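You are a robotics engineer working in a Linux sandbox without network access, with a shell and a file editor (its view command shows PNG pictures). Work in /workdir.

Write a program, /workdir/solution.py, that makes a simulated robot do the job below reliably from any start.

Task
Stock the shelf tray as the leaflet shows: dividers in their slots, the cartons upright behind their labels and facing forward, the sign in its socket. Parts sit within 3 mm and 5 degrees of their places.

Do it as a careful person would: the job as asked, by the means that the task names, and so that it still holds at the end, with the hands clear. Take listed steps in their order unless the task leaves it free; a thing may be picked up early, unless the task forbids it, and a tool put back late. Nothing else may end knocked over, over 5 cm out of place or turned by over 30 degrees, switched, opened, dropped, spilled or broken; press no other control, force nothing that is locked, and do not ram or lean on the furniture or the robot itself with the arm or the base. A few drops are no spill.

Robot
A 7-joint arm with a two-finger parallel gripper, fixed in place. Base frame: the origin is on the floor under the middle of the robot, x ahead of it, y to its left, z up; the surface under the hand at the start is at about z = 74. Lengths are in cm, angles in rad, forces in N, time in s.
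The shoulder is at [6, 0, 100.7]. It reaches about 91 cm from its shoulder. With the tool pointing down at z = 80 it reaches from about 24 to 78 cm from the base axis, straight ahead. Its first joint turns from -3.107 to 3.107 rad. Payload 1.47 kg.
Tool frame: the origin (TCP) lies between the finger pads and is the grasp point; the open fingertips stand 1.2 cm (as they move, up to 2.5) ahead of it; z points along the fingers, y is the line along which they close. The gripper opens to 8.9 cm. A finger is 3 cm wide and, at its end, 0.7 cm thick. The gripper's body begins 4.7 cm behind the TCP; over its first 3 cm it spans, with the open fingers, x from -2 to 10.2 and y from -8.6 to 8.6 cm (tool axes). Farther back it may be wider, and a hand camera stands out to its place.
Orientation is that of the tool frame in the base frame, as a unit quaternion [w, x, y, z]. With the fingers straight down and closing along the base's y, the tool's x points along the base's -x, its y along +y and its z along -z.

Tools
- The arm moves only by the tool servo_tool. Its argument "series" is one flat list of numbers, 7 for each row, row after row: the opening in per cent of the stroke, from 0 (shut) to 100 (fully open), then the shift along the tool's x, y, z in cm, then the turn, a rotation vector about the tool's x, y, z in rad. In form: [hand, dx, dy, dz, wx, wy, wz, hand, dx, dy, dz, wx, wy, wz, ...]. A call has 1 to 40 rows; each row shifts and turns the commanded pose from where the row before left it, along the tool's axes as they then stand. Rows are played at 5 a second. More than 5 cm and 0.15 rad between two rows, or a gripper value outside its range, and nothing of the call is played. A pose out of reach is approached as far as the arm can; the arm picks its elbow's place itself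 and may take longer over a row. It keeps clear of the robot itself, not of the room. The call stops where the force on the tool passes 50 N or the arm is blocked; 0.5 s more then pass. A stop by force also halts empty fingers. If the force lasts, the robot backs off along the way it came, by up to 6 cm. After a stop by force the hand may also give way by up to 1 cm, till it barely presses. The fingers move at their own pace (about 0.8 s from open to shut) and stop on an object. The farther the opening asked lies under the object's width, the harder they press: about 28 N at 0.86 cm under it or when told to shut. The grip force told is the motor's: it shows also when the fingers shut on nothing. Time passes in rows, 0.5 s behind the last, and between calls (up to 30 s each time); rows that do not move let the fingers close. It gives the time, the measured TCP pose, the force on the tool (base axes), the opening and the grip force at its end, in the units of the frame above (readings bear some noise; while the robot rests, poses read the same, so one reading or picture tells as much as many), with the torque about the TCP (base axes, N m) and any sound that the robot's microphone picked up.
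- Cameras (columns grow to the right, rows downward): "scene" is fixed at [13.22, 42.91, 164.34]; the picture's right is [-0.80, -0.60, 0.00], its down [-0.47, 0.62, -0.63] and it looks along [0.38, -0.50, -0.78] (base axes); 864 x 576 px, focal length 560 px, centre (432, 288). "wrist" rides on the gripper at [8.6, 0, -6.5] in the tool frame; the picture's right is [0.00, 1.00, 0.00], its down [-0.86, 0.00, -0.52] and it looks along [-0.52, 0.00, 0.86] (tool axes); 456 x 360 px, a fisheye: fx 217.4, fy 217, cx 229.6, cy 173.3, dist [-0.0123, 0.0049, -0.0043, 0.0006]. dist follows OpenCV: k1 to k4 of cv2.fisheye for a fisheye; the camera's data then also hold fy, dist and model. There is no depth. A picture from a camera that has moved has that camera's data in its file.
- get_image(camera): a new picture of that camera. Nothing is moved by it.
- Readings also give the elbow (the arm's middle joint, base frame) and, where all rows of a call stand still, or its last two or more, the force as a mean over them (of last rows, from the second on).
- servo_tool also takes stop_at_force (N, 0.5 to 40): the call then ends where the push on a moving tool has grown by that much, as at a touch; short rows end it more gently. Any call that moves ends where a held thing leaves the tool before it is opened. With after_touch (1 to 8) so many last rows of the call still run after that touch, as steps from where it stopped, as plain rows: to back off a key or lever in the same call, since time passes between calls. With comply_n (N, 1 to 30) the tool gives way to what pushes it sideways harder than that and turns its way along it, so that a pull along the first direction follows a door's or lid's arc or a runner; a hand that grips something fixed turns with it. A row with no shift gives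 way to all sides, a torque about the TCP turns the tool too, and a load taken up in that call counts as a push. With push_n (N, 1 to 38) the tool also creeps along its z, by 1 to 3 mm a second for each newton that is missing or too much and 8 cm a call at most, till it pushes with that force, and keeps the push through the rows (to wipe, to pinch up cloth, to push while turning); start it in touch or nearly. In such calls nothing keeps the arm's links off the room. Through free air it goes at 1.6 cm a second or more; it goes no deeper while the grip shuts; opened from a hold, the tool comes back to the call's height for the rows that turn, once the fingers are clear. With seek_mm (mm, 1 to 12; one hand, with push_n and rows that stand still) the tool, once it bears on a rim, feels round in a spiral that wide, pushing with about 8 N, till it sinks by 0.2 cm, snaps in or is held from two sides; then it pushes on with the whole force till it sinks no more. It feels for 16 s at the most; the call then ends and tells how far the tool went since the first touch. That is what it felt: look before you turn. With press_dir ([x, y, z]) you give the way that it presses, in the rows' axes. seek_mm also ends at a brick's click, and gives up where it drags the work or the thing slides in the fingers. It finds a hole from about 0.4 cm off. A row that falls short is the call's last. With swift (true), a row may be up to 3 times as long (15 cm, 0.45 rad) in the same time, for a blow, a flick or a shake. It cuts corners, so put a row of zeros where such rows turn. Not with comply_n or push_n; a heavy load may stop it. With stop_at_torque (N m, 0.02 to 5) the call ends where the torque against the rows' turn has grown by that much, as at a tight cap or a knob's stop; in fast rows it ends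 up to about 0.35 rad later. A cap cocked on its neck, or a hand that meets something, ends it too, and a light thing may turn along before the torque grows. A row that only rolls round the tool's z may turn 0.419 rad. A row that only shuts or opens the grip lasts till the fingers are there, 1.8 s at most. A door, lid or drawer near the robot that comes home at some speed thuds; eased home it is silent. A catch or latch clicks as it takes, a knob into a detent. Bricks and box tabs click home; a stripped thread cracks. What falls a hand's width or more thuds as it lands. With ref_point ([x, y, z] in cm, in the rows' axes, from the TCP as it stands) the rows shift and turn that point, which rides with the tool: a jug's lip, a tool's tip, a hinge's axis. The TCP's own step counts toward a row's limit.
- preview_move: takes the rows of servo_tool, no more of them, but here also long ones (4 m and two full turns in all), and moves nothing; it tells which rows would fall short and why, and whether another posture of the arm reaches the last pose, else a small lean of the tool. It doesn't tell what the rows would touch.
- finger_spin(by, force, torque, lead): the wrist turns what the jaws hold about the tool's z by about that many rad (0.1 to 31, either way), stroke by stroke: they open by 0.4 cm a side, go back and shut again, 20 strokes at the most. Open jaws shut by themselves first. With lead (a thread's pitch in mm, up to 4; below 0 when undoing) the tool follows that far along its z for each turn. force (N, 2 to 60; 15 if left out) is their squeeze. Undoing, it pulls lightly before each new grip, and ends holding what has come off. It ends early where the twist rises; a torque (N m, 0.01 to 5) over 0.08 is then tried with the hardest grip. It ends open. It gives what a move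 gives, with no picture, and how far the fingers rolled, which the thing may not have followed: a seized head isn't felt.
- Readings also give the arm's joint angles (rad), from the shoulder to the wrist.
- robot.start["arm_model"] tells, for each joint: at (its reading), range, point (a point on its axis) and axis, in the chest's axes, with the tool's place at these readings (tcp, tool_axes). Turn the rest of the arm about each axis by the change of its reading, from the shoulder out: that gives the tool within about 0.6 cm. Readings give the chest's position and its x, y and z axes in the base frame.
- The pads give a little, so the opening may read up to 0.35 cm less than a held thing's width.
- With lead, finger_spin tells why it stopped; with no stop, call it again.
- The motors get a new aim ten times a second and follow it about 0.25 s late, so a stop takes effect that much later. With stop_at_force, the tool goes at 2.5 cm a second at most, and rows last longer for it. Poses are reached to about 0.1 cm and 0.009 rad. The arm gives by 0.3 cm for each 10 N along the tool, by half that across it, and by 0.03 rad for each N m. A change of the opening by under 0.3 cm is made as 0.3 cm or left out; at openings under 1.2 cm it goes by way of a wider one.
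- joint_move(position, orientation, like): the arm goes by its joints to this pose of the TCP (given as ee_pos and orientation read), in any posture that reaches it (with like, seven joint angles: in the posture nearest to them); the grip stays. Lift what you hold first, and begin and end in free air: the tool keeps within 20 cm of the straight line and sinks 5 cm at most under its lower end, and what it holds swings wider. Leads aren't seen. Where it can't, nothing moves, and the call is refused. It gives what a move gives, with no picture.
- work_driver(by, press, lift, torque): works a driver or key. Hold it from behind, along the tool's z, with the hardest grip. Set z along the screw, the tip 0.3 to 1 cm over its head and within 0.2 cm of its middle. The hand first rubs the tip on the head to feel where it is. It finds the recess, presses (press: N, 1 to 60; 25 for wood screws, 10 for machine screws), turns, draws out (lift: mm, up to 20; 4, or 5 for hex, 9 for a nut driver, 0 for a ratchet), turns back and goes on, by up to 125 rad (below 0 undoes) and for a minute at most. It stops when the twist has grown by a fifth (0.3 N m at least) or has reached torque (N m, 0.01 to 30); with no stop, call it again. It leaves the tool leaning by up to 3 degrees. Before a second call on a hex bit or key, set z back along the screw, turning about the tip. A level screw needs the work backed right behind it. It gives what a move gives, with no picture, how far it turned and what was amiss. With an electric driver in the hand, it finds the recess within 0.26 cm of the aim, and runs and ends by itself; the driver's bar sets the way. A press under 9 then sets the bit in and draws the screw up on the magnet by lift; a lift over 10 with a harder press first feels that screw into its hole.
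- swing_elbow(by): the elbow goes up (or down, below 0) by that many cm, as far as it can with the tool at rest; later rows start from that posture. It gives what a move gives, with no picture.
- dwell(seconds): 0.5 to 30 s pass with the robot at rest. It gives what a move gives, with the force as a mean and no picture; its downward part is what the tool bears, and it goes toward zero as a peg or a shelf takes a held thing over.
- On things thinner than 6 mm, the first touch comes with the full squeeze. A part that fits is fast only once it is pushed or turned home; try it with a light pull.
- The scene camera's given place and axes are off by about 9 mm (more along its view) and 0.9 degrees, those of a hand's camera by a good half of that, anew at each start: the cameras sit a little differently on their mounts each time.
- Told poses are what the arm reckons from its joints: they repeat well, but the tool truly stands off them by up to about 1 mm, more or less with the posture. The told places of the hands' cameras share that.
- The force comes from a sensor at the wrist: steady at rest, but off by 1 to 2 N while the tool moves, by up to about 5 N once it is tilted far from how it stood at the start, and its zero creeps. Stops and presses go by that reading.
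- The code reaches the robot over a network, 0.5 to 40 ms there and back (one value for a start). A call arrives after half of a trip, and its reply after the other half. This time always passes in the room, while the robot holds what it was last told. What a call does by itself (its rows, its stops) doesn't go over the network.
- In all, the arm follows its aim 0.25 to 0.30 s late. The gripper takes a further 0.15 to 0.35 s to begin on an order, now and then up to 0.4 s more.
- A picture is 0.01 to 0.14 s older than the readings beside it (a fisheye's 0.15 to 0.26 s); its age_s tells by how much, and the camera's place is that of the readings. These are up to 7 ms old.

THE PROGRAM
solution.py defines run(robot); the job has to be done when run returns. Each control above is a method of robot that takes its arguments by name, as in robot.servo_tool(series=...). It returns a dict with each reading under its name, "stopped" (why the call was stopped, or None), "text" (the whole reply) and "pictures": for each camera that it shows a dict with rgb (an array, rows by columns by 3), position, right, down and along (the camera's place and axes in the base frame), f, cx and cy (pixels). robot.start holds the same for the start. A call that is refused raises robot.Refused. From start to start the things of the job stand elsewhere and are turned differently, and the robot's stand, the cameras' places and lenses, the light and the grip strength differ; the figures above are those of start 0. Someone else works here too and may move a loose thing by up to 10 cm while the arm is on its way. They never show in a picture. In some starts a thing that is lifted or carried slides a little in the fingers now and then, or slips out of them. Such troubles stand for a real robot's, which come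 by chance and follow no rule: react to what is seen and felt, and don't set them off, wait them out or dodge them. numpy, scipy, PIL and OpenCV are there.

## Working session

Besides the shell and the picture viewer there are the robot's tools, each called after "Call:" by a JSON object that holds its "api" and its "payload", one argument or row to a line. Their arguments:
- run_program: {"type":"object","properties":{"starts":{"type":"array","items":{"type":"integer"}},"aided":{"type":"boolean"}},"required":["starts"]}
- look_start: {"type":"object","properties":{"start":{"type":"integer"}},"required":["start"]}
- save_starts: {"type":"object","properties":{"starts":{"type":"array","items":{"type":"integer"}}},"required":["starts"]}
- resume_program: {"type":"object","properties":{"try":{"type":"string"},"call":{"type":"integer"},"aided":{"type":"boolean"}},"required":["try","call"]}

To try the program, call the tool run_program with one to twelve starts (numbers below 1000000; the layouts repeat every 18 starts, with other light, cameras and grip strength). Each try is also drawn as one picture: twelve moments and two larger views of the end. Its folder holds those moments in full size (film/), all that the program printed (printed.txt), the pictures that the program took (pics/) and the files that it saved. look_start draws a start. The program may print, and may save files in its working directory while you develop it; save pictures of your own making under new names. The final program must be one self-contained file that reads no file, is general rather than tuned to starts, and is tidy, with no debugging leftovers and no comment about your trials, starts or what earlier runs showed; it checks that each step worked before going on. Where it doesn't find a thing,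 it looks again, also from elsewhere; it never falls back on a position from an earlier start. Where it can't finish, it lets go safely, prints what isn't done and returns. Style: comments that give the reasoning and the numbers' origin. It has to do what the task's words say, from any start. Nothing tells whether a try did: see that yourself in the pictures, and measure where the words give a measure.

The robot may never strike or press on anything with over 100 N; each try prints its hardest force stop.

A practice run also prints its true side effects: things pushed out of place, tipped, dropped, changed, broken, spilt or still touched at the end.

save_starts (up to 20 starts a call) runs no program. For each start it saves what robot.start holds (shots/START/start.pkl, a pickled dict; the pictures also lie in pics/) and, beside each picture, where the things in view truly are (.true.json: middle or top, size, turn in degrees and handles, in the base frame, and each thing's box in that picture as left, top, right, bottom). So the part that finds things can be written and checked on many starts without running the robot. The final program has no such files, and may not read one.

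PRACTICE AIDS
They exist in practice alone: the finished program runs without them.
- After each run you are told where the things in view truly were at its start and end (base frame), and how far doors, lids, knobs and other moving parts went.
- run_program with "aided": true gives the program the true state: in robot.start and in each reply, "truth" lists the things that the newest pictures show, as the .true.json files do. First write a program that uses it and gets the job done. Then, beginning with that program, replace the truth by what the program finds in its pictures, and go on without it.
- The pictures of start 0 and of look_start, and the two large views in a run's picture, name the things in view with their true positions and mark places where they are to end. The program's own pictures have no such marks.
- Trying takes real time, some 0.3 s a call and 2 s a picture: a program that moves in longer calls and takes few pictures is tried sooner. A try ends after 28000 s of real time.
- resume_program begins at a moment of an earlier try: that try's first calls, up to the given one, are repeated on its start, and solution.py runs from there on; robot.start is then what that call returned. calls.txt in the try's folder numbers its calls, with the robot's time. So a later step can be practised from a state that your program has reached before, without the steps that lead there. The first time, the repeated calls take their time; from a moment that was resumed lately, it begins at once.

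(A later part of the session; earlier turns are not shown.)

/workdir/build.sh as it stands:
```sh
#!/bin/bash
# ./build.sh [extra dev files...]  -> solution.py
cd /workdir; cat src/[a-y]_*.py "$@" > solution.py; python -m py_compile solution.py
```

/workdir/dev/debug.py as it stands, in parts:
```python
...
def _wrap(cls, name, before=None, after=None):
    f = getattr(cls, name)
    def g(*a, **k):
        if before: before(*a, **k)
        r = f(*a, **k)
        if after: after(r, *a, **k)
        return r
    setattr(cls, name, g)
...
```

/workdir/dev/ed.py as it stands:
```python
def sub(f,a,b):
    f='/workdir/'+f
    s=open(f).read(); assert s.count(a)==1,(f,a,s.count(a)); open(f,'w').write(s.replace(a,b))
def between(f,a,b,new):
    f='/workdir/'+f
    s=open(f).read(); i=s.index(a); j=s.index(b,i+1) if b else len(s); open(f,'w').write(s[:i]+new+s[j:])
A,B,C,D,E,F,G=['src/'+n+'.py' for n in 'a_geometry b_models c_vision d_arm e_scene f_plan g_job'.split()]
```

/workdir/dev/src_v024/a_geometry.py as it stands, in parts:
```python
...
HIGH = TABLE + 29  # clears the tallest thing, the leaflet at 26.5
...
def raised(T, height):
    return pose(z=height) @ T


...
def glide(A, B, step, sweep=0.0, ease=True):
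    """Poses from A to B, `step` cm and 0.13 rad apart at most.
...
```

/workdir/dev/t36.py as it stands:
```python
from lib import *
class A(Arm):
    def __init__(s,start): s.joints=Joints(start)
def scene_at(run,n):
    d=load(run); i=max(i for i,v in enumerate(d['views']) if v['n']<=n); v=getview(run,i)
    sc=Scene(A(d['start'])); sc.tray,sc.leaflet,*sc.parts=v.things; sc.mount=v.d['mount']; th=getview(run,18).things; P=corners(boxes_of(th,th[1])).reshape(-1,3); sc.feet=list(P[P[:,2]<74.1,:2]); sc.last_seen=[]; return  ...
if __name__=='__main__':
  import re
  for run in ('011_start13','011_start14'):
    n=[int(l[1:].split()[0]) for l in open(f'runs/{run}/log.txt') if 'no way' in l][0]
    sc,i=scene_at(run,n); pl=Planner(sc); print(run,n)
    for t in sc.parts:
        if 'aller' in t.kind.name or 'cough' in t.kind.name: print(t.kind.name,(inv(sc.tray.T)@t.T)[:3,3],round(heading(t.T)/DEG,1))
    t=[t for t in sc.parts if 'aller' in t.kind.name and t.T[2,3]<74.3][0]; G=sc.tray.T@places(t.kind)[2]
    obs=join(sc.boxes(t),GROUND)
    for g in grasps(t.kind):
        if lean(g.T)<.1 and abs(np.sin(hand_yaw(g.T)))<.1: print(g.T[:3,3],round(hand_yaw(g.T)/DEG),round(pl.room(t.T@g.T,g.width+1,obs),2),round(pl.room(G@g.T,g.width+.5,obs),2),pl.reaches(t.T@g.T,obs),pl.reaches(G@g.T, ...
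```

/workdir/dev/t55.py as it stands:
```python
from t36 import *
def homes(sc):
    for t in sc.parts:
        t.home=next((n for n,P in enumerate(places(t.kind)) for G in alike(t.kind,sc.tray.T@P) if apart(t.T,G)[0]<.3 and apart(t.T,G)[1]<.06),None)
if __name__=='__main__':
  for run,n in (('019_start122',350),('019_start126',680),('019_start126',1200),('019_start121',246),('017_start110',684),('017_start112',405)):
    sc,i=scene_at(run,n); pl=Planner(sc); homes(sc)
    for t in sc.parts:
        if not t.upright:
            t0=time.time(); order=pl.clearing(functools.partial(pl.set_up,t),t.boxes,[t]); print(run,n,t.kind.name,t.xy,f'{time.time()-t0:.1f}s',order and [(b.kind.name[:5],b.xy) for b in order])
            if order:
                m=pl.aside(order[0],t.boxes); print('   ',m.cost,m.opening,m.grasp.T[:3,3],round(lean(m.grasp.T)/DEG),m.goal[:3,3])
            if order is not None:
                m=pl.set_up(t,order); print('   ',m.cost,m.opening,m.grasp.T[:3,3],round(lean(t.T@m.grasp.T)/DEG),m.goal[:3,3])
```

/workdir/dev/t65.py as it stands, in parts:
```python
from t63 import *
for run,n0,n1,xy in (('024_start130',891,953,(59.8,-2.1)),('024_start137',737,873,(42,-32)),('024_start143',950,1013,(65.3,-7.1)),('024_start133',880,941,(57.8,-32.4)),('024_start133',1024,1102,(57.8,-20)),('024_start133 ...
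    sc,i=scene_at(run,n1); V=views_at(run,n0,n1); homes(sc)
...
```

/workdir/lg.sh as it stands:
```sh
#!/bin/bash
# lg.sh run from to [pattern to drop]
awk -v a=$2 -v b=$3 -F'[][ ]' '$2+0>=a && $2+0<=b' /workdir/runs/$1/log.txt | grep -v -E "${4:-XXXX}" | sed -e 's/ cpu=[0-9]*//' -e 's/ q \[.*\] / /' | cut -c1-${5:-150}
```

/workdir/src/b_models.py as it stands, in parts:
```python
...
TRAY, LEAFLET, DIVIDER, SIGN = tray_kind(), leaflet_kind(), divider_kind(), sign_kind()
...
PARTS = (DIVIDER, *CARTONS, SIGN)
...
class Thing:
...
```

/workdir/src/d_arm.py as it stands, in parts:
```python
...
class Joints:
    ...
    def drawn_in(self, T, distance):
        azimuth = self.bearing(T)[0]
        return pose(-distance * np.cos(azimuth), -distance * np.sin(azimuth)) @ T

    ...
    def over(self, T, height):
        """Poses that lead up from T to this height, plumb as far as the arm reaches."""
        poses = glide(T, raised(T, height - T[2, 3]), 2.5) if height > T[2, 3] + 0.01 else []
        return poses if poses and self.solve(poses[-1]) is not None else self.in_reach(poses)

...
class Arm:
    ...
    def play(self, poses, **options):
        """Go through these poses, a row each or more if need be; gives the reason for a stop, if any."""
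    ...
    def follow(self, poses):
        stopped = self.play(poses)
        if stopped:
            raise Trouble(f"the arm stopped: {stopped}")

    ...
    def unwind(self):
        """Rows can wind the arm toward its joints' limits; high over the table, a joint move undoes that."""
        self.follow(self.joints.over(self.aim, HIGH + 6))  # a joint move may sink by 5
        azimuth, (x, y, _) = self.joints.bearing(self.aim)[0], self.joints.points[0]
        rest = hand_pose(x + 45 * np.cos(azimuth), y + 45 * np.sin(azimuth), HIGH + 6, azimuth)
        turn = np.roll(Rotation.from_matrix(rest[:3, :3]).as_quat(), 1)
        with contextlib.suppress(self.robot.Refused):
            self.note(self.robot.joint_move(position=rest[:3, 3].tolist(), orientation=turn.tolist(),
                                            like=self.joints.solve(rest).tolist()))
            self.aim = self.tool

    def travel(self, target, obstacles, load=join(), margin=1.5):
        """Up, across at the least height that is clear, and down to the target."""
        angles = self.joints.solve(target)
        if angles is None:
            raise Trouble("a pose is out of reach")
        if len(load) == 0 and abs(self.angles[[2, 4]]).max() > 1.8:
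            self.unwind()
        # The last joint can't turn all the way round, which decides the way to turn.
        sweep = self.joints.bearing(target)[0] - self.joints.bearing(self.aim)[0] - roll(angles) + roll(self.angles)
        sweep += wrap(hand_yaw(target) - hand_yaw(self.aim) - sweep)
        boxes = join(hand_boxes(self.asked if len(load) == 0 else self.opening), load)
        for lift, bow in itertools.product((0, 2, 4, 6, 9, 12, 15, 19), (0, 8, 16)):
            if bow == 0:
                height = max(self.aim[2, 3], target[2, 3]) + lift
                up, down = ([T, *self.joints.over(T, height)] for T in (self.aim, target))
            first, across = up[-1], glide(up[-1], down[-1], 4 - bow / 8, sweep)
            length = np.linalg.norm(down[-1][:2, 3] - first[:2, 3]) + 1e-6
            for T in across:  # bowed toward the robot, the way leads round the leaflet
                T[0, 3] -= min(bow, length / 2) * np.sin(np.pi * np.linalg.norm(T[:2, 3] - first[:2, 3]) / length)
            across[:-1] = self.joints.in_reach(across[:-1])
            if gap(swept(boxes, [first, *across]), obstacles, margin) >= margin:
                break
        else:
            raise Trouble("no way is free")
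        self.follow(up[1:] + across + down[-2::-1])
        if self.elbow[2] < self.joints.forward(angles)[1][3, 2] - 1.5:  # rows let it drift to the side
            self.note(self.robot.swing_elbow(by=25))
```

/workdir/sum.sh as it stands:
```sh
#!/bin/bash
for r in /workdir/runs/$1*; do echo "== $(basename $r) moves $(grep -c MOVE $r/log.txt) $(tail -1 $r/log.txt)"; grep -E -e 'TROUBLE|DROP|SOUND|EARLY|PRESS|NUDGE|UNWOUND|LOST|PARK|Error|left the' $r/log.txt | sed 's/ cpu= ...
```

Call:
{"api": "resume_program", "payload": {
  "try": "024_start130",
  "call": 891,
  "aided": true
}}

```text
start 130: the program ran to its end; ended at 2484 s after 604 calls; force stops 0; side effects: none; picture: runs/026_start130/film.png
truly, at the start (base frame, cm): shelf divider middle [40.3, 20.0, 77.0], turned -94.0 degrees; shelf divider middle [36.8, 26.8, 77.0], turned -96.0 degrees; shelf divider middle [37.8, 31.5, 77.0], turned -95.0 degrees; shelf divider middle [39.4, -17.6, 77.0], turned -90.0 degrees; shelf divider middle [35.9, -23.8, 77.0], turned -97.0 degrees; multivitamin carton middle [66.0, -22.1, 79.5], turned -112.0 degrees; multivitamin carton middle [52.9, 20.6, 79.5], turned -96.0 degrees; multivitamin carton middle [68.7, 37.8, 79.5], turned -99.0 degrees; ascorbic acid carton middle [51.6, 45.4, 79.7], turned -92.0 degrees; ascorbic acid carton middle [61.9, -34.7, 79.7], turned 9.0 degrees; ascorbic acid carton middle [51.7, -23.6, 79.7], turned -108.0 degrees; cough syrup carton middle [52.4, 35.8, 79.3], turned -6.0 degrees; cough syrup carton middle [70.6, -30.8, 79.3], turned -107.0 degrees; cough syrup carton middle [48.2, -41.5, 79.3], turned -165.0 degrees; allergy syrup carton middle [51.3, 28.4, 79.3], turned -100.0 degrees;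 allergy syrup carton middle [53.5, -30.8, 79.3], turned -103.0 degrees
truly, at the end (base frame, cm): shelf divider middle [50.9, 6.4, 77.6], turned 90.0 degrees; shelf divider middle [50.9, -12.9, 77.6], turned -90.0 degrees; shelf divider middle [51.1, -6.4, 77.6], turned -90.0 degrees; shelf divider middle [51.1, 12.8, 77.6], turned -90.0 degrees; shelf divider middle [51.0, 0.0, 77.6], turned -90.0 degrees; multivitamin carton middle [56.0, 9.6, 80.1], turned -90.0 degrees; multivitamin carton middle [46.0, 9.6, 80.1], turned -90.0 degrees; multivitamin carton middle [51.0, 9.6, 80.1], turned -90.0 degrees; ascorbic acid carton middle [56.0, 3.2, 80.3], turned -90.0 degrees; ascorbic acid carton middle [51.0, 3.2, 80.3], turned -90.0 degrees; ascorbic acid carton middle [46.0, 3.2, 80.3], turned -90.0 degrees; cough syrup carton middle [46.1, -3.2, 79.9], turned -90.0 degrees; cough syrup carton middle [51.0, -3.2, 79.9], turned -90.0 degrees; cough syrup carton middle [55.9, -3.2, 79.9], turned -90.0 degrees; allergy syrup carton middle [56.0, -9.6, 79.9], turned -90.0 degrees; allergy syrup carton middle [51.0, -9.7, 79.9], turned -90.0 degrees
the tray was not found
the tray was not found
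the tray was not found
the tray was not found
the tray was not found
the tray was not found
the tray was not found
the tray was not found
the tray was not found
the tray was not found
the tray was not found
the tray was not found
the tray was not found
the tray was not found
the tray was not found
the arm stopped: fell short
the tray was not found
the tray was not found
the tray was not found
the tray was not found
the tray was not found
Not done: 5 x divider not in place.
Not done: 3 x multivitamin carton not in place.
Not done: 3 x ascorbic acid carton not in place.
Not done: 3 x cough syrup carton not in place.
Not done: 3 x allergy syrup carton not in place.
Not done: 1 x sign not in place.
```

Call:
{"api": "resume_program", "payload": {
  "try": "024_start143",
  "call": 950,
  "aided": true
}}

```text
start 143: the program ran to its end; ended at 2723 s after 615 calls; force stops 0; side effects: none; picture: runs/027_start143/film.png
truly, at the start (base frame, cm): shelf divider middle [44.3, 12.7, 77.0], turned -91.0 degrees; shelf divider middle [40.8, 20.6, 77.0], turned -102.0 degrees; shelf divider middle [42.4, 26.3, 77.0], turned -86.0 degrees; shelf divider middle [45.1, -25.4, 77.0], turned -104.0 degrees; shelf divider middle [53.3, -31.4, 77.0], turned -90.0 degrees; multivitamin carton middle [68.1, -28.7, 79.5], turned 102.0 degrees; multivitamin carton middle [57.1, 16.7, 79.5], turned -90.0 degrees; multivitamin carton middle [64.4, 33.6, 79.5], turned 165.0 degrees; ascorbic acid carton middle [48.3, 32.2, 79.7], turned -156.0 degrees; ascorbic acid carton middle [65.5, -40.7, 79.7], turned 11.0 degrees; ascorbic acid carton middle [58.6, -26.0, 79.7], turned -100.0 degrees; cough syrup carton middle [57.3, 25.7, 79.3], turned -4.0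 degrees; cough syrup carton middle [67.0, -47.9, 79.3], turned -105.0 degrees; cough syrup carton middle [56.7, -49.7, 79.3], turned -178.0 degrees; allergy syrup carton middle [73.1, 19.4, 79.3], turned -106.0 degrees; allergy syrup carton middle [55.4, -40.5, 79.3], turned -118.0 degrees
truly, at the end (base frame, cm): shelf divider middle [56.1, -11.4, 77.6], turned 90.0 degrees; shelf divider middle [56.1, 1.4, 77.6], turned -90.0 degrees; shelf divider middle [56.1, 7.8, 77.6], turned -90.0 degrees; shelf divider middle [56.1, -5.0, 77.6], turned 90.0 degrees; shelf divider middle [55.9, -17.8, 77.6], turned -90.0 degrees; multivitamin carton middle [56.0, 4.6, 80.1], turned -90.0 degrees; multivitamin carton middle [61.1, 4.6, 80.1], turned -90.0 degrees; multivitamin carton middle [51.0, 4.6, 80.1], turned -90.0 degrees; ascorbic acid carton middle [50.9, -1.8, 80.3], turned -90.0 degrees; ascorbic acid carton middle [56.0, -1.9, 80.3], turned -90.0 degrees; ascorbic acid carton middle [61.0, -1.8, 80.3], turned -90.0 degrees; cough syrup carton middle [61.0, -8.2, 79.9], turned -90.0 degrees; cough syrup carton middle [56.1, -8.2, 79.9], turned -90.0 degrees; cough syrup carton middle [51.1, -8.1, 79.9], turned -90.0 degrees; allergy syrup carton middle [51.0, -14.7, 79.9], turned -90.0 degrees; allergy syrup carton middle [61.0, -14.6, 79.9], turned -90.0 degrees
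the tray was not found
the tray was not found
the tray was not found
the tray was not found
the tray was not found
the tray was not found
the tray was not found
the tray was not found
the tray was not found
the tray was not found
the tray was not found
the tray was not found
the tray was not found
the arm stopped: fell short
the tray was not found
the tray was not found
the tray was not found
the tray was not found
the tray was not found
the tray was not found
the tray was not found
Not done: 5 x divider not in place.
Not done: 3 x multivitamin carton not in place.
Not done: 3 x ascorbic acid carton not in place.
Not done: 3 x cough syrup carton not in place.
Not done: 3 x allergy syrup carton not in place.
Not done: 1 x sign not in place.
```

```bash
cd /workdir; grep -H "not where it was" runs/0[012]*/log.txt | sed 's/ cpu=[0-9]*//; s/runs.//; s/.log.txt//' | cut -c1-110 | tail -40; ls runs | wc -l
```

```text
009_start3:[395 t=682] TROUBLE the cough syrup carton is not where it was
009_start3:[492 t=834] TROUBLE the cough syrup carton is not where it was
009_start5:[371 t=623] TROUBLE the ascorbic acid carton is not where it was
010_start4:[198 t=337] TROUBLE the tray is not where it was
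010_start7:[181 t=292] TROUBLE the tray is not where it was
011_start12:[893 t=1504] TROUBLE the sign is not where it was
011_start13:[1002 t=1629] TROUBLE the tray is not where it was
012_start14:[399 t=763] TROUBLE the cough syrup carton is not where it was ['0.50']
012_start15:[363 t=682] TROUBLE the cough syrup carton is not where it was ['0.48']
012_start15:[413 t=761] TROUBLE the cough syrup carton is not where it was ['0.50']
012_start15:[507 t=928] TROUBLE the cough syrup carton is not where it was ['0.47']
018_start208:[646 t=1234] TROUBLE the allergy syrup carton is not where it was ['0.14']
019_start126:[405 t=837] TROUBLE the multivitamin carton is not where it was ['0.33']
020_start126:[427 t=2113] TROUBLE a cough syrup carton is not where it was ['0.74']
020_start126:[430 t=2115] TROUBLE a cough syrup carton is not where it was ['0.81']
020_start126:[433 t=2117] TROUBLE a cough syrup carton is not where it was ['0.82']
020_start126:[436 t=2119] TROUBLE a cough syrup carton is not where it was ['0.83']
023_start131:[678 t=1390] TROUBLE the allergy syrup carton is not where it was ['0.75']
023_start134:[633 t=1341] TROUBLE the ascorbic acid carton is not where it was ['0.14']
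89
```

```bash
cd /workdir; for a in "018_start208 640 720" "023_start134 625 700" "010_start4 195 245" "010_start7 178 228" "011_start13 999 1050"; do set -- $a; echo == $1; ./lg.sh $1 $2 $3 'servo|view|swing' 130 | grep -E "MOVE|LOST|admit True|SURVEY|TROUBLE" | head -6; done; grep -h "SURVEY" runs/010_start4/log.txt runs/010_start7/log.txt runs/011_start13/log.txt | cut -c1-70 | head; python - <<'E'
import glob,re,numpy as np
for f in sorted(glob.glob('/workdir/runs/01[2-9]*/log.txt')+glob.glob('/workdir/runs/02[34]*/log.txt')):
    T=np.array([[float(a),float(b)] for a,b in re.findall(r'SURVEY tray \(([-\d.]+),([-\d.]+)',open(f).read())])
    if len(T) and np.ptp(T,axis=0).max()>0.25: print(f,np.ptp(T,axis=0))
E
```

```text
== 018_start208
[642 t=1227] MOVE allergy syrup carton (45.26,-20.29,76.30 y30.9 l90.0) -> PARK(42.50,-25.00,74.00 y0.0 l0.0) cost 8.31 open 5.6 g
[646 t=1234] TROUBLE the allergy syrup carton is not where it was ['0.14']
[694 t=1302] LOST allergy syrup carton (45.26,-20.29,76.30 y30.9 l90.0)
[707 t=1335]   admit True all 0.89(38.91,-15.34,76.31 y-15.3 l89.9) all 0.89(38.91,-15.35,76.31 y-5.1 l89.9) all 0.89(38.91,-15.35
[717 t=1366] SURVEY tray (50.95,9.93,74.00 y-0.1 l0.0) mount [-0.3   0.15  0.49] [-0.1  -0.12  0.45] missing [] 
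[717 t=1366] MOVE allergy syrup carton (38.91,-15.34,76.31 y-22.7 l90.0) -> PARK(39.63,-14.83,76.30 y1.1 l90.0) cost 1.75 open 6.8
== 023_start134
[628 t=1322] MOVE ascorbic acid carton (59.39,-22.37,76.20 y59.7 l90.0) -> PARK(62.29,-17.47,74.00 y-120.0 l0.0) cost 4.20 open 6.
[633 t=1341] TROUBLE the ascorbic acid carton is not where it was ['0.14']
[679 t=1405] LOST ascorbic acid carton (59.39,-22.37,76.20 y59.7 l90.0)
[695 t=1444]   admit True asc 0.92(52.46,-28.70,76.26 y-105.0 l89.7)* asc 0.92(52.46,-28.70,76.26 y-102.6 l89.7) asc 0.92(52.46,-2
[695 t=1444] SURVEY tray (51.01,9.92,74.00 y-0.1 l0.0) mount [ 0.65 -0.08  0.07] [-0.04  0.29  0.08] missing [] 
[695 t=1444] MOVE ascorbic acid carton (52.46,-28.70,76.26 y-105.0 l89.7) -> PARK(37.29,-17.47,74.00 y30.0 l0.0) cost 6.74 open 4.
== 010_start4
[198 t=337] TROUBLE the tray is not where it was
[231 t=376] SURVEY tray (50.91,0.06,74.00 y-0.0 l0.0) mount [ 0.24 -0.    0.2 ] [-0.26  0.24  0.07] missing [] 
[231 t=376] MOVE multivitamin carton (55.96,9.78,74.60 y3.8 l0.0) -> (5.00,9.60,0.60 y0.0 l0.0) cost 0.00 open 6.7 grasp (0.00,0.0
== 010_start7
[181 t=292] TROUBLE the tray is not where it was
[184 t=302] TROUBLE the arm stopped: fell short
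== 011_start13
[1002 t=1629] TROUBLE the tray is not where it was
[50 t=100 cpu=27] SURVEY tray (50.91,0.06,74.00 y-0.0 l0.0) mount [ 0.
[231 t=376 cpu=40] SURVEY tray (50.91,0.06,74.00 y-0.0 l0.0) mount [ 0
[49 t=97 cpu=27] SURVEY tray (51.00,10.07,74.00 y-0.1 l0.0) mount [0.7
[157 t=246 cpu=42] SURVEY tray (51.00,10.07,74.00 y-0.1 l0.0) mount [0
[230 t=371 cpu=60] SURVEY tray (51.30,10.78,74.00 y2.5 l0.0) mount [0.
[49 t=99 cpu=27] SURVEY tray (51.12,0.10,74.00 y-0.0 l0.0) mount [0.01
[242 t=416 cpu=36] SURVEY tray (51.12,0.10,74.00 y-0.0 l0.0) mount [0.
[319 t=539 cpu=41] SURVEY tray (51.12,0.10,74.00 y-0.0 l0.0) mount [0.
[395 t=662 cpu=45] SURVEY tray (51.12,0.10,74.00 y-0.0 l0.0) mount [0.
[475 t=787 cpu=50] SURVEY tray (51.12,0.10,74.00 y-0.0 l0.0) mount [0.
```

```bash
cd /workdir/dev; cat > mkinject.py <<'E'
from t55 import *
S=[]
for run,n,xy in (('024_start137',737,(55.8,-19.26)),('024_start130',891,(59.8,-2.1)),('024_start143',950,(65.3,-7.1))):
    sc,i=scene_at(run,n+6); homes(sc)
    S.append(dict(xy=xy,mount=sc.mount.tolist(),feet=[np.min(sc.feet,0).tolist(),np.max(sc.feet,0).tolist()],things=[(t.kind.name,t.T.tolist(),t.home) for t in (sc.tray,sc.leaflet,*sc.parts)]))
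    print(len(sc.parts),[t.home for t in sc.parts])
open('inject.py','w').write('\n\n_STATES = '+repr(S)+'''
def _inj(r, job, robot):
    s = min(_STATES, key=lambda s: np.linalg.norm(np.subtract(s['xy'], robot.start['ee_pos'][:2]))); sc = job.scene
    K = {k.name: k for k in (TRAY, LEAFLET, *PARTS)}; th = []
    for n, T, h in s['things']:
        t = Thing(K[n], np.array(T)); t.home, t.faced = h, True; th.append(t)
    sc.tray, sc.leaflet, *sc.parts = th
    sc.mount, sc.feet, sc.last_seen, sc.calibrated, sc.surveys = np.array(s['mount']), [np.array(f) for f in s['feet']], [np.array(s['xy'])], True, 5
_wrap(Job, '__init__', after=_inj)
''')
E
python mkinject.py; cd ..; ./build.sh dev/debug.py dev/inject.py
```

```text
17 [0, 2, 1, 1, 0, 0, 4, 3, 2, 2, 0, 0, 1, 2, 1, 2, 1]
17 [4, 2, 0, 3, 2, 1, 0, 0, 2, 0, 1, 2, 1, 0, 1, 2, 1]
17 [3, 0, 1, 0, 1, 1, 2, 4, 0, 2, 1, 1, 2, 0, 2, 2, 0]
```

Call:
{"api": "resume_program", "payload": {
  "try": "024_start143",
  "call": 950,
  "aided": true
}}

```text
start 143: the program ran to its end; ended at 2434 s after 224 calls; force stops 0; side effects: none; picture: runs/028_start143/film.png
truly, at the start (base frame, cm): shelf divider middle [44.3, 12.7, 77.0], turned -91.0 degrees; shelf divider middle [40.8, 20.6, 77.0], turned -102.0 degrees; shelf divider middle [42.4, 26.3, 77.0], turned -86.0 degrees; shelf divider middle [45.1, -25.4, 77.0], turned -104.0 degrees; shelf divider middle [53.3, -31.4, 77.0], turned -90.0 degrees; multivitamin carton middle [68.1, -28.7, 79.5], turned 102.0 degrees; multivitamin carton middle [57.1, 16.7, 79.5], turned -90.0 degrees; multivitamin carton middle [64.4, 33.6, 79.5], turned 165.0 degrees; ascorbic acid carton middle [48.3, 32.2, 79.7], turned -156.0 degrees; ascorbic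 acid carton middle [65.5, -40.7, 79.7], turned 11.0 degrees; ascorbic acid carton middle [58.6, -26.0, 79.7], turned -100.0 degrees; cough syrup carton middle [57.3, 25.7, 79.3], turned -4.0 degrees; cough syrup carton middle [67.0, -47.9, 79.3], turned -105.0 degrees; cough syrup carton middle [56.7, -49.7, 79.3], turned -178.0 degrees; allergy syrup carton middle [73.1, 19.4, 79.3], turned -106.0 degrees; allergy syrup carton middle [55.4, -40.5, 79.3], turned -118.0 degrees
truly, at the end (base frame, cm): shelf divider middle [56.1, -11.4, 77.6], turned 90.0 degrees; shelf divider middle [56.1, 1.4, 77.6], turned -90.0 degrees; shelf divider middle [56.1, 7.8, 77.6], turned -90.0 degrees; shelf divider middle [56.1, -5.0, 77.6], turned 90.0 degrees; shelf divider middle [55.9, -17.8, 77.6], turned -90.0 degrees; multivitamin carton middle [56.0, 4.6, 80.1], turned -90.0 degrees; multivitamin carton middle [61.1, 4.6, 80.1], turned -90.0 degrees; multivitamin carton middle [51.0, 4.6, 80.1], turned -90.0 degrees; ascorbic acid carton middle [50.9, -1.8, 80.3], turned -90.0 degrees; ascorbic acid carton middle [56.0, -1.9, 80.3], turned -90.0 degrees; ascorbic acid carton middle [61.0, -1.8, 80.3], turned -90.0 degrees; cough syrup carton middle [61.0, -8.2, 79.9], turned -90.0 degrees; cough syrup carton middle [56.1, -8.2, 79.9], turned -90.0 degrees; cough syrup carton middle [51.1, -8.1, 79.9], turned -90.0 degrees; allergy syrup carton middle [51.0, -14.7, 79.9], turned -90.0 degrees; allergy syrup carton middle [61.0, -14.6, 79.9], turned -90.0 degrees
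```

```bash
cd /workdir; ./lg.sh 028_start143 0 999 'servo|view|swing|trayfit|print' 170 | head -24
```

```text
[45 t=2036] LOST multivitamin carton (61.05,4.64,74.60 y1.0 l0.0)
[45 t=2036]   settle* aller 0.58 (61.05,-14.59,74.60 y0.1 l0.0) 
[45 t=2036]   settle* cough 0.54 (61.00,-8.18,74.60 y0.2 l0.0) 
[45 t=2036]   admit False mul 0.64(61.05,4.62,85.60 y0.1 l0.0) mul 0.63(61.05,4.63,85.60 y0.2 l0.0) mul 0.18(43.42,62.23,74.00 y16.1 l0.0) sig 0.17(66.83,-4.93,74.60 y0.7
[62 t=2079]   admit True mul 0.83(61.04,4.64,74.60 y0.7 l0.0)* mul 0.82(61.07,4.62,74.60 y0.4 l0.0) sig 0.23(66.87,-4.94,74.60 y-0.3 l0.0) mul 0.18(43.42,62.23,74.00 y16.
[62 t=2079]   admit False sig 0.53(79.73,-10.88,79.09 y-17.2 l80.4) sig 0.46(71.64,-12.20,76.04 y115.7 l82.1) sig 0.46(71.63,-12.20,76.05 y115.8 l82.0) sig 0.46(71.63,-12
[78 t=2132]   admit False sig 0.22(66.83,-4.96,74.60 y0.2 l0.0)
[78 t=2132]   admit True sig 0.61(71.66,-12.20,76.01 y96.9 l83.7)* sig 0.61(71.66,-12.20,76.01 y96.9 l83.7) sig 0.50(71.61,-12.16,76.16 y109.1 l81.7) sig 0.50(71.61,-12.1
[78 t=2132] SURVEY tray (55.99,-5.00,74.00 y0.0 l0.0) mount [ 0.28 -0.1  -0.25] [ 1.09 -0.12 -0.35] missing [] 
 div[0.06 0.01] div[0.08 0.05] mul[-0.01  0.02] div[0.14 0.02] asc[-0.04  0.03] asc[-0.03 -0.04] div[-0.02 -0.04] all[0.07 0.01] all[-0.03  0.08] all[ 0.01 -0.04] cou[0.0
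[78 t=2132] MOVE sign (71.66,-12.20,76.01 y96.9 l83.7) -> PARK(70.89,20.46,76.01 y180.0 l83.7) cost 9.49 open 5.5 grasp (2.49,-0.00,0.91 y-180.0 l84.0)
[83 t=2177]   settle sign 0.81 (71.60,-12.09,76.01 y97.0 l83.7) 
[98 t=2207]   lowered [-0.02 -0.01 -0.06]
[102 t=2211]   settle sign 0.61 (70.98,20.43,76.01 y179.6 l83.7) 
[119 t=2241]   settle* sign 0.61 (71.00,20.43,76.01 y179.7 l83.7) 
[119 t=2241]   placed (None, array([-0.01, -0.03]))
[119 t=2241] MOVE sign (71.00,20.43,76.01 y179.7 l83.7) -> PARK(62.69,20.46,74.00 y-60.0 l0.0) cost 7.93 open 3.8 grasp (1.85,0.00,7.39 y-0.0 l36.0)
[125 t=2259]   settle sign 0.83 (70.96,20.47,76.01 y179.9 l83.7) 
[138 t=2288]   lowered [0.1  0.06 0.12]
[142 t=2292]   settle sign 0.82 (62.63,20.64,74.00 y-60.6 l0.0) 
[159 t=2322]   settle* sign 0.74 (62.73,20.44,74.00 y-60.0 l0.0) 
[159 t=2322]   placed (None, array([0.05, 0.03]))
[159 t=2322] MOVE sign (62.73,20.44,74.00 y-60.0 l0.0) -> (10.85,0.00,0.60 y0.0 l0.0) cost 0.22 open 2.6 grasp (-0.00,0.00,15.66 y90.0 l0.0)
[163 t=2331]   settle sign 0.84 (62.69,20.42,74.00 y-60.4 l0.0) 
```

Call:
{"api": "resume_program", "payload": {
  "try": "024_start130",
  "call": 891,
  "aided": true
}}

```text
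start 130: the program ran to its end; ended at 2314 s after 311 calls; force stops 0; side effects: none; picture: runs/029_start130/film.png
truly, at the start (base frame, cm): shelf divider middle [40.3, 20.0, 77.0], turned -94.0 degrees; shelf divider middle [36.8, 26.8, 77.0], turned -96.0 degrees; shelf divider middle [37.8, 31.5, 77.0], turned -95.0 degrees; shelf divider middle [39.4, -17.6, 77.0], turned -90.0 degrees; shelf divider middle [35.9, -23.8, 77.0], turned -97.0 degrees; multivitamin carton middle [66.0, -22.1, 79.5], turned -112.0 degrees; multivitamin carton middle [52.9, 20.6, 79.5], turned -96.0 degrees; multivitamin carton middle [68.7, 37.8, 79.5], turned -99.0 degrees; ascorbic acid carton middle [51.6, 45.4, 79.7], turned -92.0 degrees; ascorbic acid carton middle [61.9, -34.7, 79.7], turned 9.0 degrees; ascorbic acid carton middle [51.7, -23.6, 79.7], turned -108.0 degrees; cough syrup carton middle [52.4, 35.8, 79.3], turned -6.0 degrees; cough syrup carton middle [70.6, -30.8, 79.3], turned -107.0 degrees; cough syrup carton middle [48.2, -41.5, 79.3], turned -165.0 degrees; allergy syrup carton middle [51.3, 28.4, 79.3], turned -100.0 degrees; allergy syrup carton middle [53.5, -30.8, 79.3], turned -103.0 degrees
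truly, at the end (base frame, cm): shelf divider middle [50.9, 6.4, 77.6], turned 90.0 degrees; shelf divider middle [50.9, -12.9, 77.6], turned -90.0 degrees; shelf divider middle [51.1, -6.4, 77.6], turned -90.0 degrees; shelf divider middle [51.1, 12.8, 77.6], turned -90.0 degrees; shelf divider middle [51.0, 0.0, 77.6], turned -90.0 degrees; multivitamin carton middle [56.0, 9.6, 80.1], turned -90.0 degrees; multivitamin carton middle [46.0, 9.6, 80.1], turned -90.0 degrees; multivitamin carton middle [51.0, 9.6, 80.1], turned -90.0 degrees; ascorbic acid carton middle [56.0, 3.2, 80.3], turned -90.0 degrees; ascorbic acid carton middle [51.0, 3.2, 80.3], turned -90.0 degrees; ascorbic acid carton middle [46.0, 3.2, 80.3], turned -90.0 degrees; cough syrup carton middle [46.1, -3.2, 79.9], turned -90.0 degrees; cough syrup carton middle [50.2, -24.4, 79.3], turned -90.0 degrees; cough syrup carton middle [62.6, -24.4, 79.3], turned 0.0 degrees; allergy syrup carton middle [56.0, -9.6, 79.9], turned -90.0 degrees; allergy syrup carton middle [51.0, -9.7, 79.9], turned -90.0 degrees
the arm stopped: stopped in row 7: the held thing left the tool; the commanded pose is now the measured one
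the arm stopped: fell short
the arm stopped: fell short
the arm stopped: fell short
the arm stopped: fell short
the arm stopped: fell short
the arm stopped: fell short
the arm stopped: fell short
the arm stopped: fell short
the arm stopped: fell short
the arm stopped: fell short
the arm stopped: fell short
the arm stopped: fell short
the arm stopped: fell short
the arm stopped: fell short
the arm stopped: fell short
the arm stopped: fell short
the arm stopped: fell short
Not done: 2 x cough syrup carton not in place.
Not done: 1 x sign not in place.
```

Call:
{"api": "resume_program", "payload": {
  "try": "024_start137",
  "call": 737,
  "aided": true
}}

```text
start 137: the program ran to its end; ended at 1953 s after 224 calls; force stops 0; side effects: none; picture: runs/030_start137/film.png
truly, at the start (base frame, cm): shelf divider middle [41.9, 20.3, 77.0], turned -76.0 degrees; shelf divider middle [43.1, 26.8, 77.0], turned -89.0 degrees; shelf divider middle [42.9, 32.6, 77.0], turned -78.0 degrees; shelf divider middle [41.5, -21.6, 77.0], turned -101.0 degrees; shelf divider middle [43.2, -30.2, 77.0], turned -92.0 degrees; multivitamin carton middle [67.8, -24.4, 79.5], turned 47.0 degrees; multivitamin carton middle [58.6, 19.3, 79.5], turned -91.0 degrees; multivitamin carton middle [69.9, 40.6, 79.5], turned -80.0 degrees; ascorbic acid carton middle [55.3, 41.3, 79.7], turned -82.0 degrees; ascorbic acid carton middle [65.3, -36.5, 79.7], turned 19.0 degrees; ascorbic acid carton middle [57.6, -22.8, 79.7], turned -117.0 degrees; cough syrup carton middle [56.4, 31.6, 79.3], turned -18.0 degrees; cough syrup carton middle [72.6, -36.5, 79.3], turned -99.0 degrees; cough syrup carton middle [52.1, -43.2, 79.3], turned -176.0 degrees; allergy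 syrup carton middle [66.1, 31.7, 79.3], turned -120.0 degrees; allergy syrup carton middle [56.2, -30.9, 79.3], turned -96.0 degrees
truly, at the end (base frame, cm): shelf divider middle [56.1, -6.4, 77.6], turned -90.0 degrees; shelf divider middle [55.9, 6.4, 77.6], turned -90.0 degrees; shelf divider middle [56.1, -12.8, 77.6], turned 90.0 degrees; shelf divider middle [56.0, 0.0, 77.6], turned -90.0 degrees; shelf divider middle [56.1, 12.8, 77.6], turned 90.0 degrees; multivitamin carton middle [50.9, 9.7, 80.1], turned -90.0 degrees; multivitamin carton middle [60.9, 9.7, 80.1], turned -90.0 degrees; multivitamin carton middle [56.0, 9.6, 80.1], turned -90.0 degrees; ascorbic acid carton middle [51.0, 3.3, 80.3], turned -90.0 degrees; ascorbic acid carton middle [55.9, 3.3, 80.3], turned -90.0 degrees; ascorbic acid carton middle [61.0, 3.2, 80.3], turned -90.0 degrees; cough syrup carton middle [60.9, -3.2, 79.9], turned -90.0 degrees; cough syrup carton middle [56.1, -3.2, 79.9], turned -90.0 degrees; cough syrup carton middle [51.1, -3.2, 79.9], turned -90.0 degrees; allergy syrup carton middle [55.9, -9.6, 79.9], turned -90.0 degrees; allergy syrup carton middle [61.0, -9.7, 79.9], turned -90.0 degrees
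```

```bash
cd /workdir; grep -E "MOVE|TROUBLE|UNWOUND|LOST" runs/029_start130/log.txt | sed 's/ cpu=[0-9]*//' | cut -c1-170 | head -14; n=$(grep -m1 "TROUBLE.*fell short" runs/029_start130/log.txt | sed 's/\[\([0-9]*\) .*/\1/'); awk -F'[][ ]' -v n=$n '$2+0>=n-9 && $2+0<=n+8' runs/029_start130/log.txt | grep -v view | sed 's/ cpu=[0-9]*//' | cut -c1-190
```

```text
[61 t=1822] MOVE cough syrup carton (55.86,-3.22,74.60 y-0.1 l0.0) -> PARK(55.16,-24.39,74.00 y0.0 l0.0) cost 3.34 open 5.1 grasp (0.00,0.00,10.61 y0.0 l0.0)
[70 t=1871] TROUBLE the arm stopped: stopped in row 7: the held thing left the tool; the commanded pose is now the measured one ['0.81']
[70 t=1871] LOST cough syrup carton (55.85,-3.22,85.46 y0.1 l0.2)
[123 t=1955] MOVE cough syrup carton (50.91,-3.24,74.60 y0.1 l0.0) -> PARK(50.16,-24.39,74.00 y0.0 l0.0) cost 3.34 open 5.1 grasp (0.00,0.00,10.61 y0.0 l0.0)
[157 t=2044] MOVE cough syrup carton (56.04,-3.41,74.60 y0.5 l0.0) -> PARK(62.66,-24.39,74.00 y90.0 l0.0) cost 0.03 open 6.9 grasp (0.00,-0.00,9.91 y-90.0 l0.0)
[187 t=2107] MOVE sign (65.16,-7.93,76.01 y91.0 l83.7) -> PARK(67.26,21.51,76.01 y150.0 l83.7) cost 8.86 open 7.0 grasp (2.45,0.00,1.28 y-0.0 l72.0)
[223 t=2173] MOVE sign (67.19,21.60,76.01 y150.0 l83.7) -> PARK(60.16,25.61,74.00 y-180.0 l0.0) cost 7.82 open 3.8 grasp (2.15,-0.00,7.05 y-180.0 l60.0)
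[246 t=2224] TROUBLE the arm stopped: fell short ['0.66']
[247 t=2225] TROUBLE the arm stopped: fell short ['0.66']
[248 t=2226] TROUBLE the arm stopped: fell short ['0.66']
[249 t=2227] TROUBLE the arm stopped: fell short ['0.66']
[250 t=2228] TROUBLE the arm stopped: fell short ['0.66']
[251 t=2229] TROUBLE the arm stopped: fell short ['0.66']
[252 t=2230] TROUBLE the arm stopped: fell short ['0.66']
[237 t=2206]    servo 1  [58.12, 25.62, 85.81] f [1.5, 1.1, -1.1] g 1.61 21.6 q [ 1.02  0.61 -0.24  2.24  0.97 -0.75 -0.2 ]  
[238 t=2209]    servo 12 F [58.18, 25.58, 83.51] f [2.4, 0.9, -1.0] g 1.61 21.7 q [ 1.    0.68 -0.22  2.23  0.92 -0.78 -0.13]  
[239 t=2210]    servo 1  [58.2, 25.6, 83.37] f [1.9, 1.1, -1.1] g 1.61 21.9 q [ 0.99  0.68 -0.22  2.23  0.92 -0.79 -0.12]  
[240 t=2210]    servo 1  [58.12, 25.67, 83.38] f [2.0, 0.9, -1.2] g 1.61 21.7 q [ 1.    0.68 -0.22  2.23  0.92 -0.79 -0.13]  
[241 t=2214]    servo 15 F [58.14, 25.68, 81.03] f [1.8, 1.0, -0.2] g 1.61 22.0 q [ 0.98  0.75 -0.2   2.21  0.88 -0.82 -0.07] stopped in row 15: the force on the tool changed by as much as w
[241 t=2214]   lowered [-0.04 -0.05 -0.01]
[242 t=2215]    servo 1  [58.14, 25.68, 81.03] f [1.9, 0.9, -0.6] g 3.85 0.0 q [ 0.98  0.75 -0.2   2.21  0.88 -0.82 -0.07]  
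[243 t=2217]    servo 6  [52.07, 25.68, 84.5] f [2.4, 1.3, -0.8] g 3.85 0.0 q [ 1.08  0.57 -0.17  2.39  1.02 -0.87 -0.12]  
[245 t=2218]   settle sign 0.66 (60.19,25.62,74.00 y178.5 l0.0) 
[246 t=2224]    servo 34  [58.0, 23.85, 95.94] f [1.4, 0.1, 0.5] g 3.85 0.2 q [ 0.56  1.08  0.32  0.49  2.4  -1.57 -1.62]  
[246 t=2224] TROUBLE the arm stopped: fell short ['0.66']
[247 t=2225]    servo 9  [57.92, 23.84, 96.77] f [1.0, -0.1, 0.2] g 3.85 0.1 q [ 0.52  1.08  0.52  0.5   2.23 -1.61 -1.58]  
[247 t=2225] TROUBLE the arm stopped: fell short ['0.66']
[248 t=2226]    servo 8  [57.86, 23.89, 97.28] f [0.9, 0.3, 0.5] g 3.85 0.0 q [ 0.5   1.08  0.61  0.52  2.15 -1.63 -1.56]  
[248 t=2226] TROUBLE the arm stopped: fell short ['0.66']
[249 t=2227]    servo 8  [57.72, 23.85, 98.38] f [1.0, -0.3, 0.3] g 3.85 0.1 q [ 0.52  1.09  0.61  0.45  2.14 -1.66 -1.6 ]  
[249 t=2227] TROUBLE the arm stopped: fell short ['0.66']
[250 t=2228]    servo 7  [57.59, 23.81, 98.97] f [0.7, -0.2, 0.7] g 3.85 0.0 q [ 0.51  1.08  0.64  0.44  2.11 -1.67 -1.6 ]  
[250 t=2228] TROUBLE the arm stopped: fell short ['0.66']
[251 t=2229]    servo 7  [57.46, 23.67, 100.16] f [1.4, 0.2, 0.1] g 3.85 0.0 q [ 0.51  1.06  0.62  0.45  2.13 -1.67 -1.61]  
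[251 t=2229] TROUBLE the arm stopped: fell short ['0.66']
[252 t=2230]    servo 6  [57.36, 23.71, 100.85] f [1.0, 0.0, 0.0] g 3.85 0.0 q [ 0.49  1.    0.61  0.55  2.16 -1.64 -1.58]  
[252 t=2230] TROUBLE the arm stopped: fell short ['0.66']
[253 t=2231]    servo 6  [57.29, 23.77, 101.44] f [1.5, 0.3, 0.2] g 3.85 0.0 q [ 0.51  1.02  0.62  0.48  2.14 -1.67 -1.61]  
[253 t=2231] TROUBLE the arm stopped: fell short ['0.66']
[254 t=2232]    servo 5  [57.18, 23.66, 102.08] f [1.5, -0.3, 0.5] g 3.85 0.1 q [ 0.5   1.01  0.61  0.48  2.16 -1.67 -1.61]  
[254 t=2232] TROUBLE the arm stopped: fell short ['0.66']
```

```bash
cd /workdir; python - <<'E'
import glob,re,numpy as np
for pat in ('018','024'):
  for f in sorted(glob.glob(f'runs/{pat}*/log.txt')):
    s=open(f).read(); q=np.array([float(m.split()[5]) for m in re.findall(r' q \[([^\]]*)\]',s)])
    print(f[5:17],(q<0).sum(),q.min(),s.count('UNWOUND'),end='; ')
E
grep -h -B3 UNWOUND runs/024*/log.txt runs/023*/log.txt| sed 's/ cpu=[0-9]*//' | cut -c1-170 | grep -v view | head -12; awk -F'[][ ]' '$2+0>=255 && $2+0<=270' runs/029_start130/log.txt | grep -v view | sed 's/ cpu=[0-9]*//' | cut -c1-150 | grep -v TROU | head -12
```

```text
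018_start200 13 -0.62 0; 018_start201 0 0.12 1; 018_start202 0 0.39 0; 018_start203 7 -0.11 1; 018_start204 0 0.4 0; 018_start205 0 0.27 0; 018_start206 2 -0.26 0; 018_start207 0 0.19 0; 018_start208 0 0.14 0; 018_start209 0 0.18 2; 024_start130 0 0.15 8; 024_start133 9 -0.56 5; 024_start137 0 0.18 7; 024_start140 5 -0.36 1; 024_start141 0 0.01 2; 024_start142 0 0.39 0; 024_start143 0 0.2 10; 024_start144 0 0.17 12; [985 t=1956]    swing [43.3, 29.67, 96.47] [-1.35 -0.13  2.05  1.98 -0.07  1.15  1.85] None
[988 t=1960]    servo 9  [43.3, 29.66, 109.45] f [1.3, -0.2, 0.5] g 8.89 0.0 q [-1.27 -0.08  1.97  1.64 -0.09  1.51  1.83]  
[989 t=1963]   UNWOUND [ 0.62 -0.09  0.05  1.79  0.    1.45 -0.  ]
--
[1121 t=2340]    swing [42.78, 29.56, 96.26] [-1.44 -0.14  2.14  1.95 -0.04  1.2   2.09] None
[1124 t=2344]    servo 9  [42.75, 29.58, 109.27] f [0.7, -1.2, 0.3] g 8.89 0.0 q [-1.46 -0.1   2.16  1.61 -0.07  1.56  2.08]  
[1125 t=2347]   UNWOUND [ 0.62 -0.09  0.06  1.79  0.01  1.44 -0.  ]
--
[1257 t=2728]    swing [42.23, 29.28, 96.36] [-1.22 -0.22  1.89  1.95  0.07  1.23  2.12] None
[1260 t=2732]    servo 9  [42.31, 29.28, 109.35] f [0.7, -0.1, 0.7] g 8.89 0.1 q [-1.22 -0.17  1.85  1.6   0.01  1.59  2.12]  
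[1261 t=2735]   UNWOUND [ 0.61 -0.09  0.07  1.79  0.    1.44  0.  ]
--
[255 t=2233]    servo 5  [57.04, 23.62, 102.79] f [1.0, 0.0, -0.4] g 3.85 0.1 q [ 0.54  1.01  0.5   0.42  2.23 -1.67 -1.66]  
[256 t=2234]    servo 4  [56.81, 23.46, 103.79] f [1.1, 0.5, 0.3] g 3.85 0.1 q [ 0.53  0.98  0.51  0.45  2.24 -1.67 -1.65]  
[257 t=2235]    servo 4  [56.51, 23.52, 105.06] f [1.1, 0.0, 0.5] g 3.85 0.0 q [ 0.55  0.96  0.44  0.44  2.29 -1.67 -1.68]  
[258 t=2236]    servo 3  [56.47, 23.44, 105.53] f [1.0, 0.3, 0.1] g 3.85 0.0 q [ 0.54  0.93  0.46  0.48  2.29 -1.66 -1.66]  
[259 t=2237]    servo 3  [56.28, 23.44, 106.38] f [1.3, -0.4, 0.2] g 3.85 0.0 q [ 0.56  0.94  0.4   0.44  2.32 -1.67 -1.7 ]  
[260 t=2237]    servo 2  [56.12, 23.41, 107.06] f [0.9, 0.0, 0.7] g 3.85 0.0 q [ 0.56  0.92  0.39  0.44  2.33 -1.67 -1.7 ]  
[261 t=2238]    servo 2  [56.0, 23.32, 107.49] f [1.3, 0.2, 0.3] g 3.85 0.0 q [ 0.56  0.9   0.4   0.46  2.33 -1.67 -1.7 ]  
[262 t=2239]    servo 1  [55.85, 23.36, 108.2] f [0.6, 0.2, 0.4] g 3.85 0.0 q [ 0.57  0.9   0.36  0.44  2.36 -1.67 -1.72]  
[263 t=2240]    servo 1  [55.73, 23.2, 108.88] f [1.2, 0.0, 0.3] g 3.85 0.0 q [ 0.58  0.89  0.34  0.44  2.38 -1.67 -1.73]  
[264 t=2245]   UNWOUND [ 0.49 -0.09 -0.05  1.79 -0.    1.45  0.01]
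[265 t=2252]    servo 30  [38.48, -45.69, 103.01] f [1.1, 0.2, 0.2] g 3.85 0.0 q [-0.22 -0.12 -0.72  2.22 -0.17  0.41  0.13]  
[266 t=2254]    servo 1  [38.48, -45.69, 103.01] f [1.1, 0.6, 0.1] g 8.89 0.1 q [-0.22 -0.12 -0.72  2.22 -0.17  0.41  0.13]  
```

```bash
cd /workdir/dev; python - <<'E'
from ed import *
sub(D,"""        self.follow(self.joints.over(self.aim, HIGH + 6))  # a joint move may sink by 5
""","""        height = HIGH + 6  # a joint move may sink by 5
        if self.play(self.joints.over(self.aim, height)):  # wound up, the arm reaches less far
            self.follow(glide(self.aim, self.joints.drawn_in(raised(self.aim, height - self.aim[2, 3]), 12), 2.5))
""")
sub(D,"y + 45 * np.sin(azimuth), HIGH + 6, azimuth)","y + 45 * np.sin(azimuth), height, azimuth)")
sub(D,"""        if len(load) == 0 and abs(self.angles[[2, 4]]).max() > 1.8:
""","""        if len(load) == 0 and (abs(self.angles[[2, 4]]).max() > 1.8 or self.angles[5] < 0):
""")
sub(D,'''"""Rows can wind the arm toward its joints' limits; high over the table, a joint move undoes that."""''','''"""Rows can roll the links far round or flip the wrist; high over the table, a joint move undoes that."""''')
E
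cd ..; ./build.sh dev/debug.py dev/inject.py; awk 'length>118' <(cat src/[a-y]_*.py)
```

```text
(no output)
```

Call:
{"api": "resume_program", "payload": {
  "try": "024_start130",
  "call": 891,
  "aided": true
}}

```text
start 130: the program ran to its end; ended at 2483 s after 394 calls; force stops 0; side effects: none; picture: runs/031_start130/film.png
truly, at the start (base frame, cm): shelf divider middle [40.3, 20.0, 77.0], turned -94.0 degrees; shelf divider middle [36.8, 26.8, 77.0], turned -96.0 degrees; shelf divider middle [37.8, 31.5, 77.0], turned -95.0 degrees; shelf divider middle [39.4, -17.6, 77.0], turned -90.0 degrees; shelf divider middle [35.9, -23.8, 77.0], turned -97.0 degrees; multivitamin carton middle [66.0, -22.1, 79.5], turned -112.0 degrees; multivitamin carton middle [52.9, 20.6, 79.5], turned -96.0 degrees; multivitamin carton middle [68.7, 37.8, 79.5], turned -99.0 degrees; ascorbic acid carton middle [51.6, 45.4, 79.7], turned -92.0 degrees; ascorbic acid carton middle [61.9, -34.7, 79.7], turned 9.0 degrees; ascorbic acid carton middle [51.7, -23.6, 79.7], turned -108.0 degrees; cough syrup carton middle [52.4, 35.8, 79.3], turned -6.0 degrees; cough syrup carton middle [70.6, -30.8, 79.3], turned -107.0 degrees; cough syrup carton middle [48.2, -41.5, 79.3], turned -165.0 degrees; allergy syrup carton middle [51.3, 28.4, 79.3], turned -100.0 degrees; allergy syrup carton middle [53.5, -30.8, 79.3], turned -103.0 degrees
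truly, at the end (base frame, cm): shelf divider middle [50.9, 6.4, 77.6], turned 90.0 degrees; shelf divider middle [50.9, -12.9, 77.6], turned -90.0 degrees; shelf divider middle [51.1, -6.4, 77.6], turned -90.0 degrees; shelf divider middle [51.1, 12.8, 77.6], turned -90.0 degrees; shelf divider middle [51.0, 0.0, 77.6], turned -90.0 degrees; multivitamin carton middle [56.0, 9.6, 80.1], turned -90.0 degrees; multivitamin carton middle [46.0, 9.6, 80.1], turned -90.0 degrees; multivitamin carton middle [51.0, 9.6, 80.1], turned -90.0 degrees; ascorbic acid carton middle [56.0, 3.2, 80.3], turned -90.0 degrees; ascorbic acid carton middle [51.0, 3.2, 80.3], turned -90.0 degrees; ascorbic acid carton middle [46.0, 3.2, 80.3], turned -90.0 degrees; cough syrup carton middle [46.1, -3.2, 79.9], turned -90.0 degrees; cough syrup carton middle [55.9, -3.2, 79.9], turned -90.0 degrees; cough syrup carton middle [51.0, -3.2, 79.9], turned -90.0 degrees; allergy syrup carton middle [56.0, -9.6, 79.9], turned -90.0 degrees; allergy syrup carton middle [51.0, -9.7, 79.9], turned -90.0 degrees
the arm stopped: stopped in row 6: the held thing left the tool; the commanded pose is now the measured one
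```

```bash
cd /workdir; grep -E "UNWOUND|placed" runs/031_start130/log.txt | tail -4 | cut -c1-120; ./build.sh; rm -rf dev/src_v032; cp -r src dev/src_v032; md5sum solution.py; wc -l solution.py; grep -n -E "open\(|pickle|truth|debug" solution.py
```

```text
[263 t=2253 cpu=131]   placed (None, array([-0.  ,  0.04]))
[284 t=2294 cpu=133]   placed (0, array([-0.01,  0.03]))
[306 t=2335 cpu=135]   placed (2, array([-0.  ,  0.03]))
[346 t=2410 cpu=136]   placed (0, array([-0.  ,  0.05]))
9286f57d7d2c8f03a7e1cad1248e855d  solution.py
1721 solution.py
```

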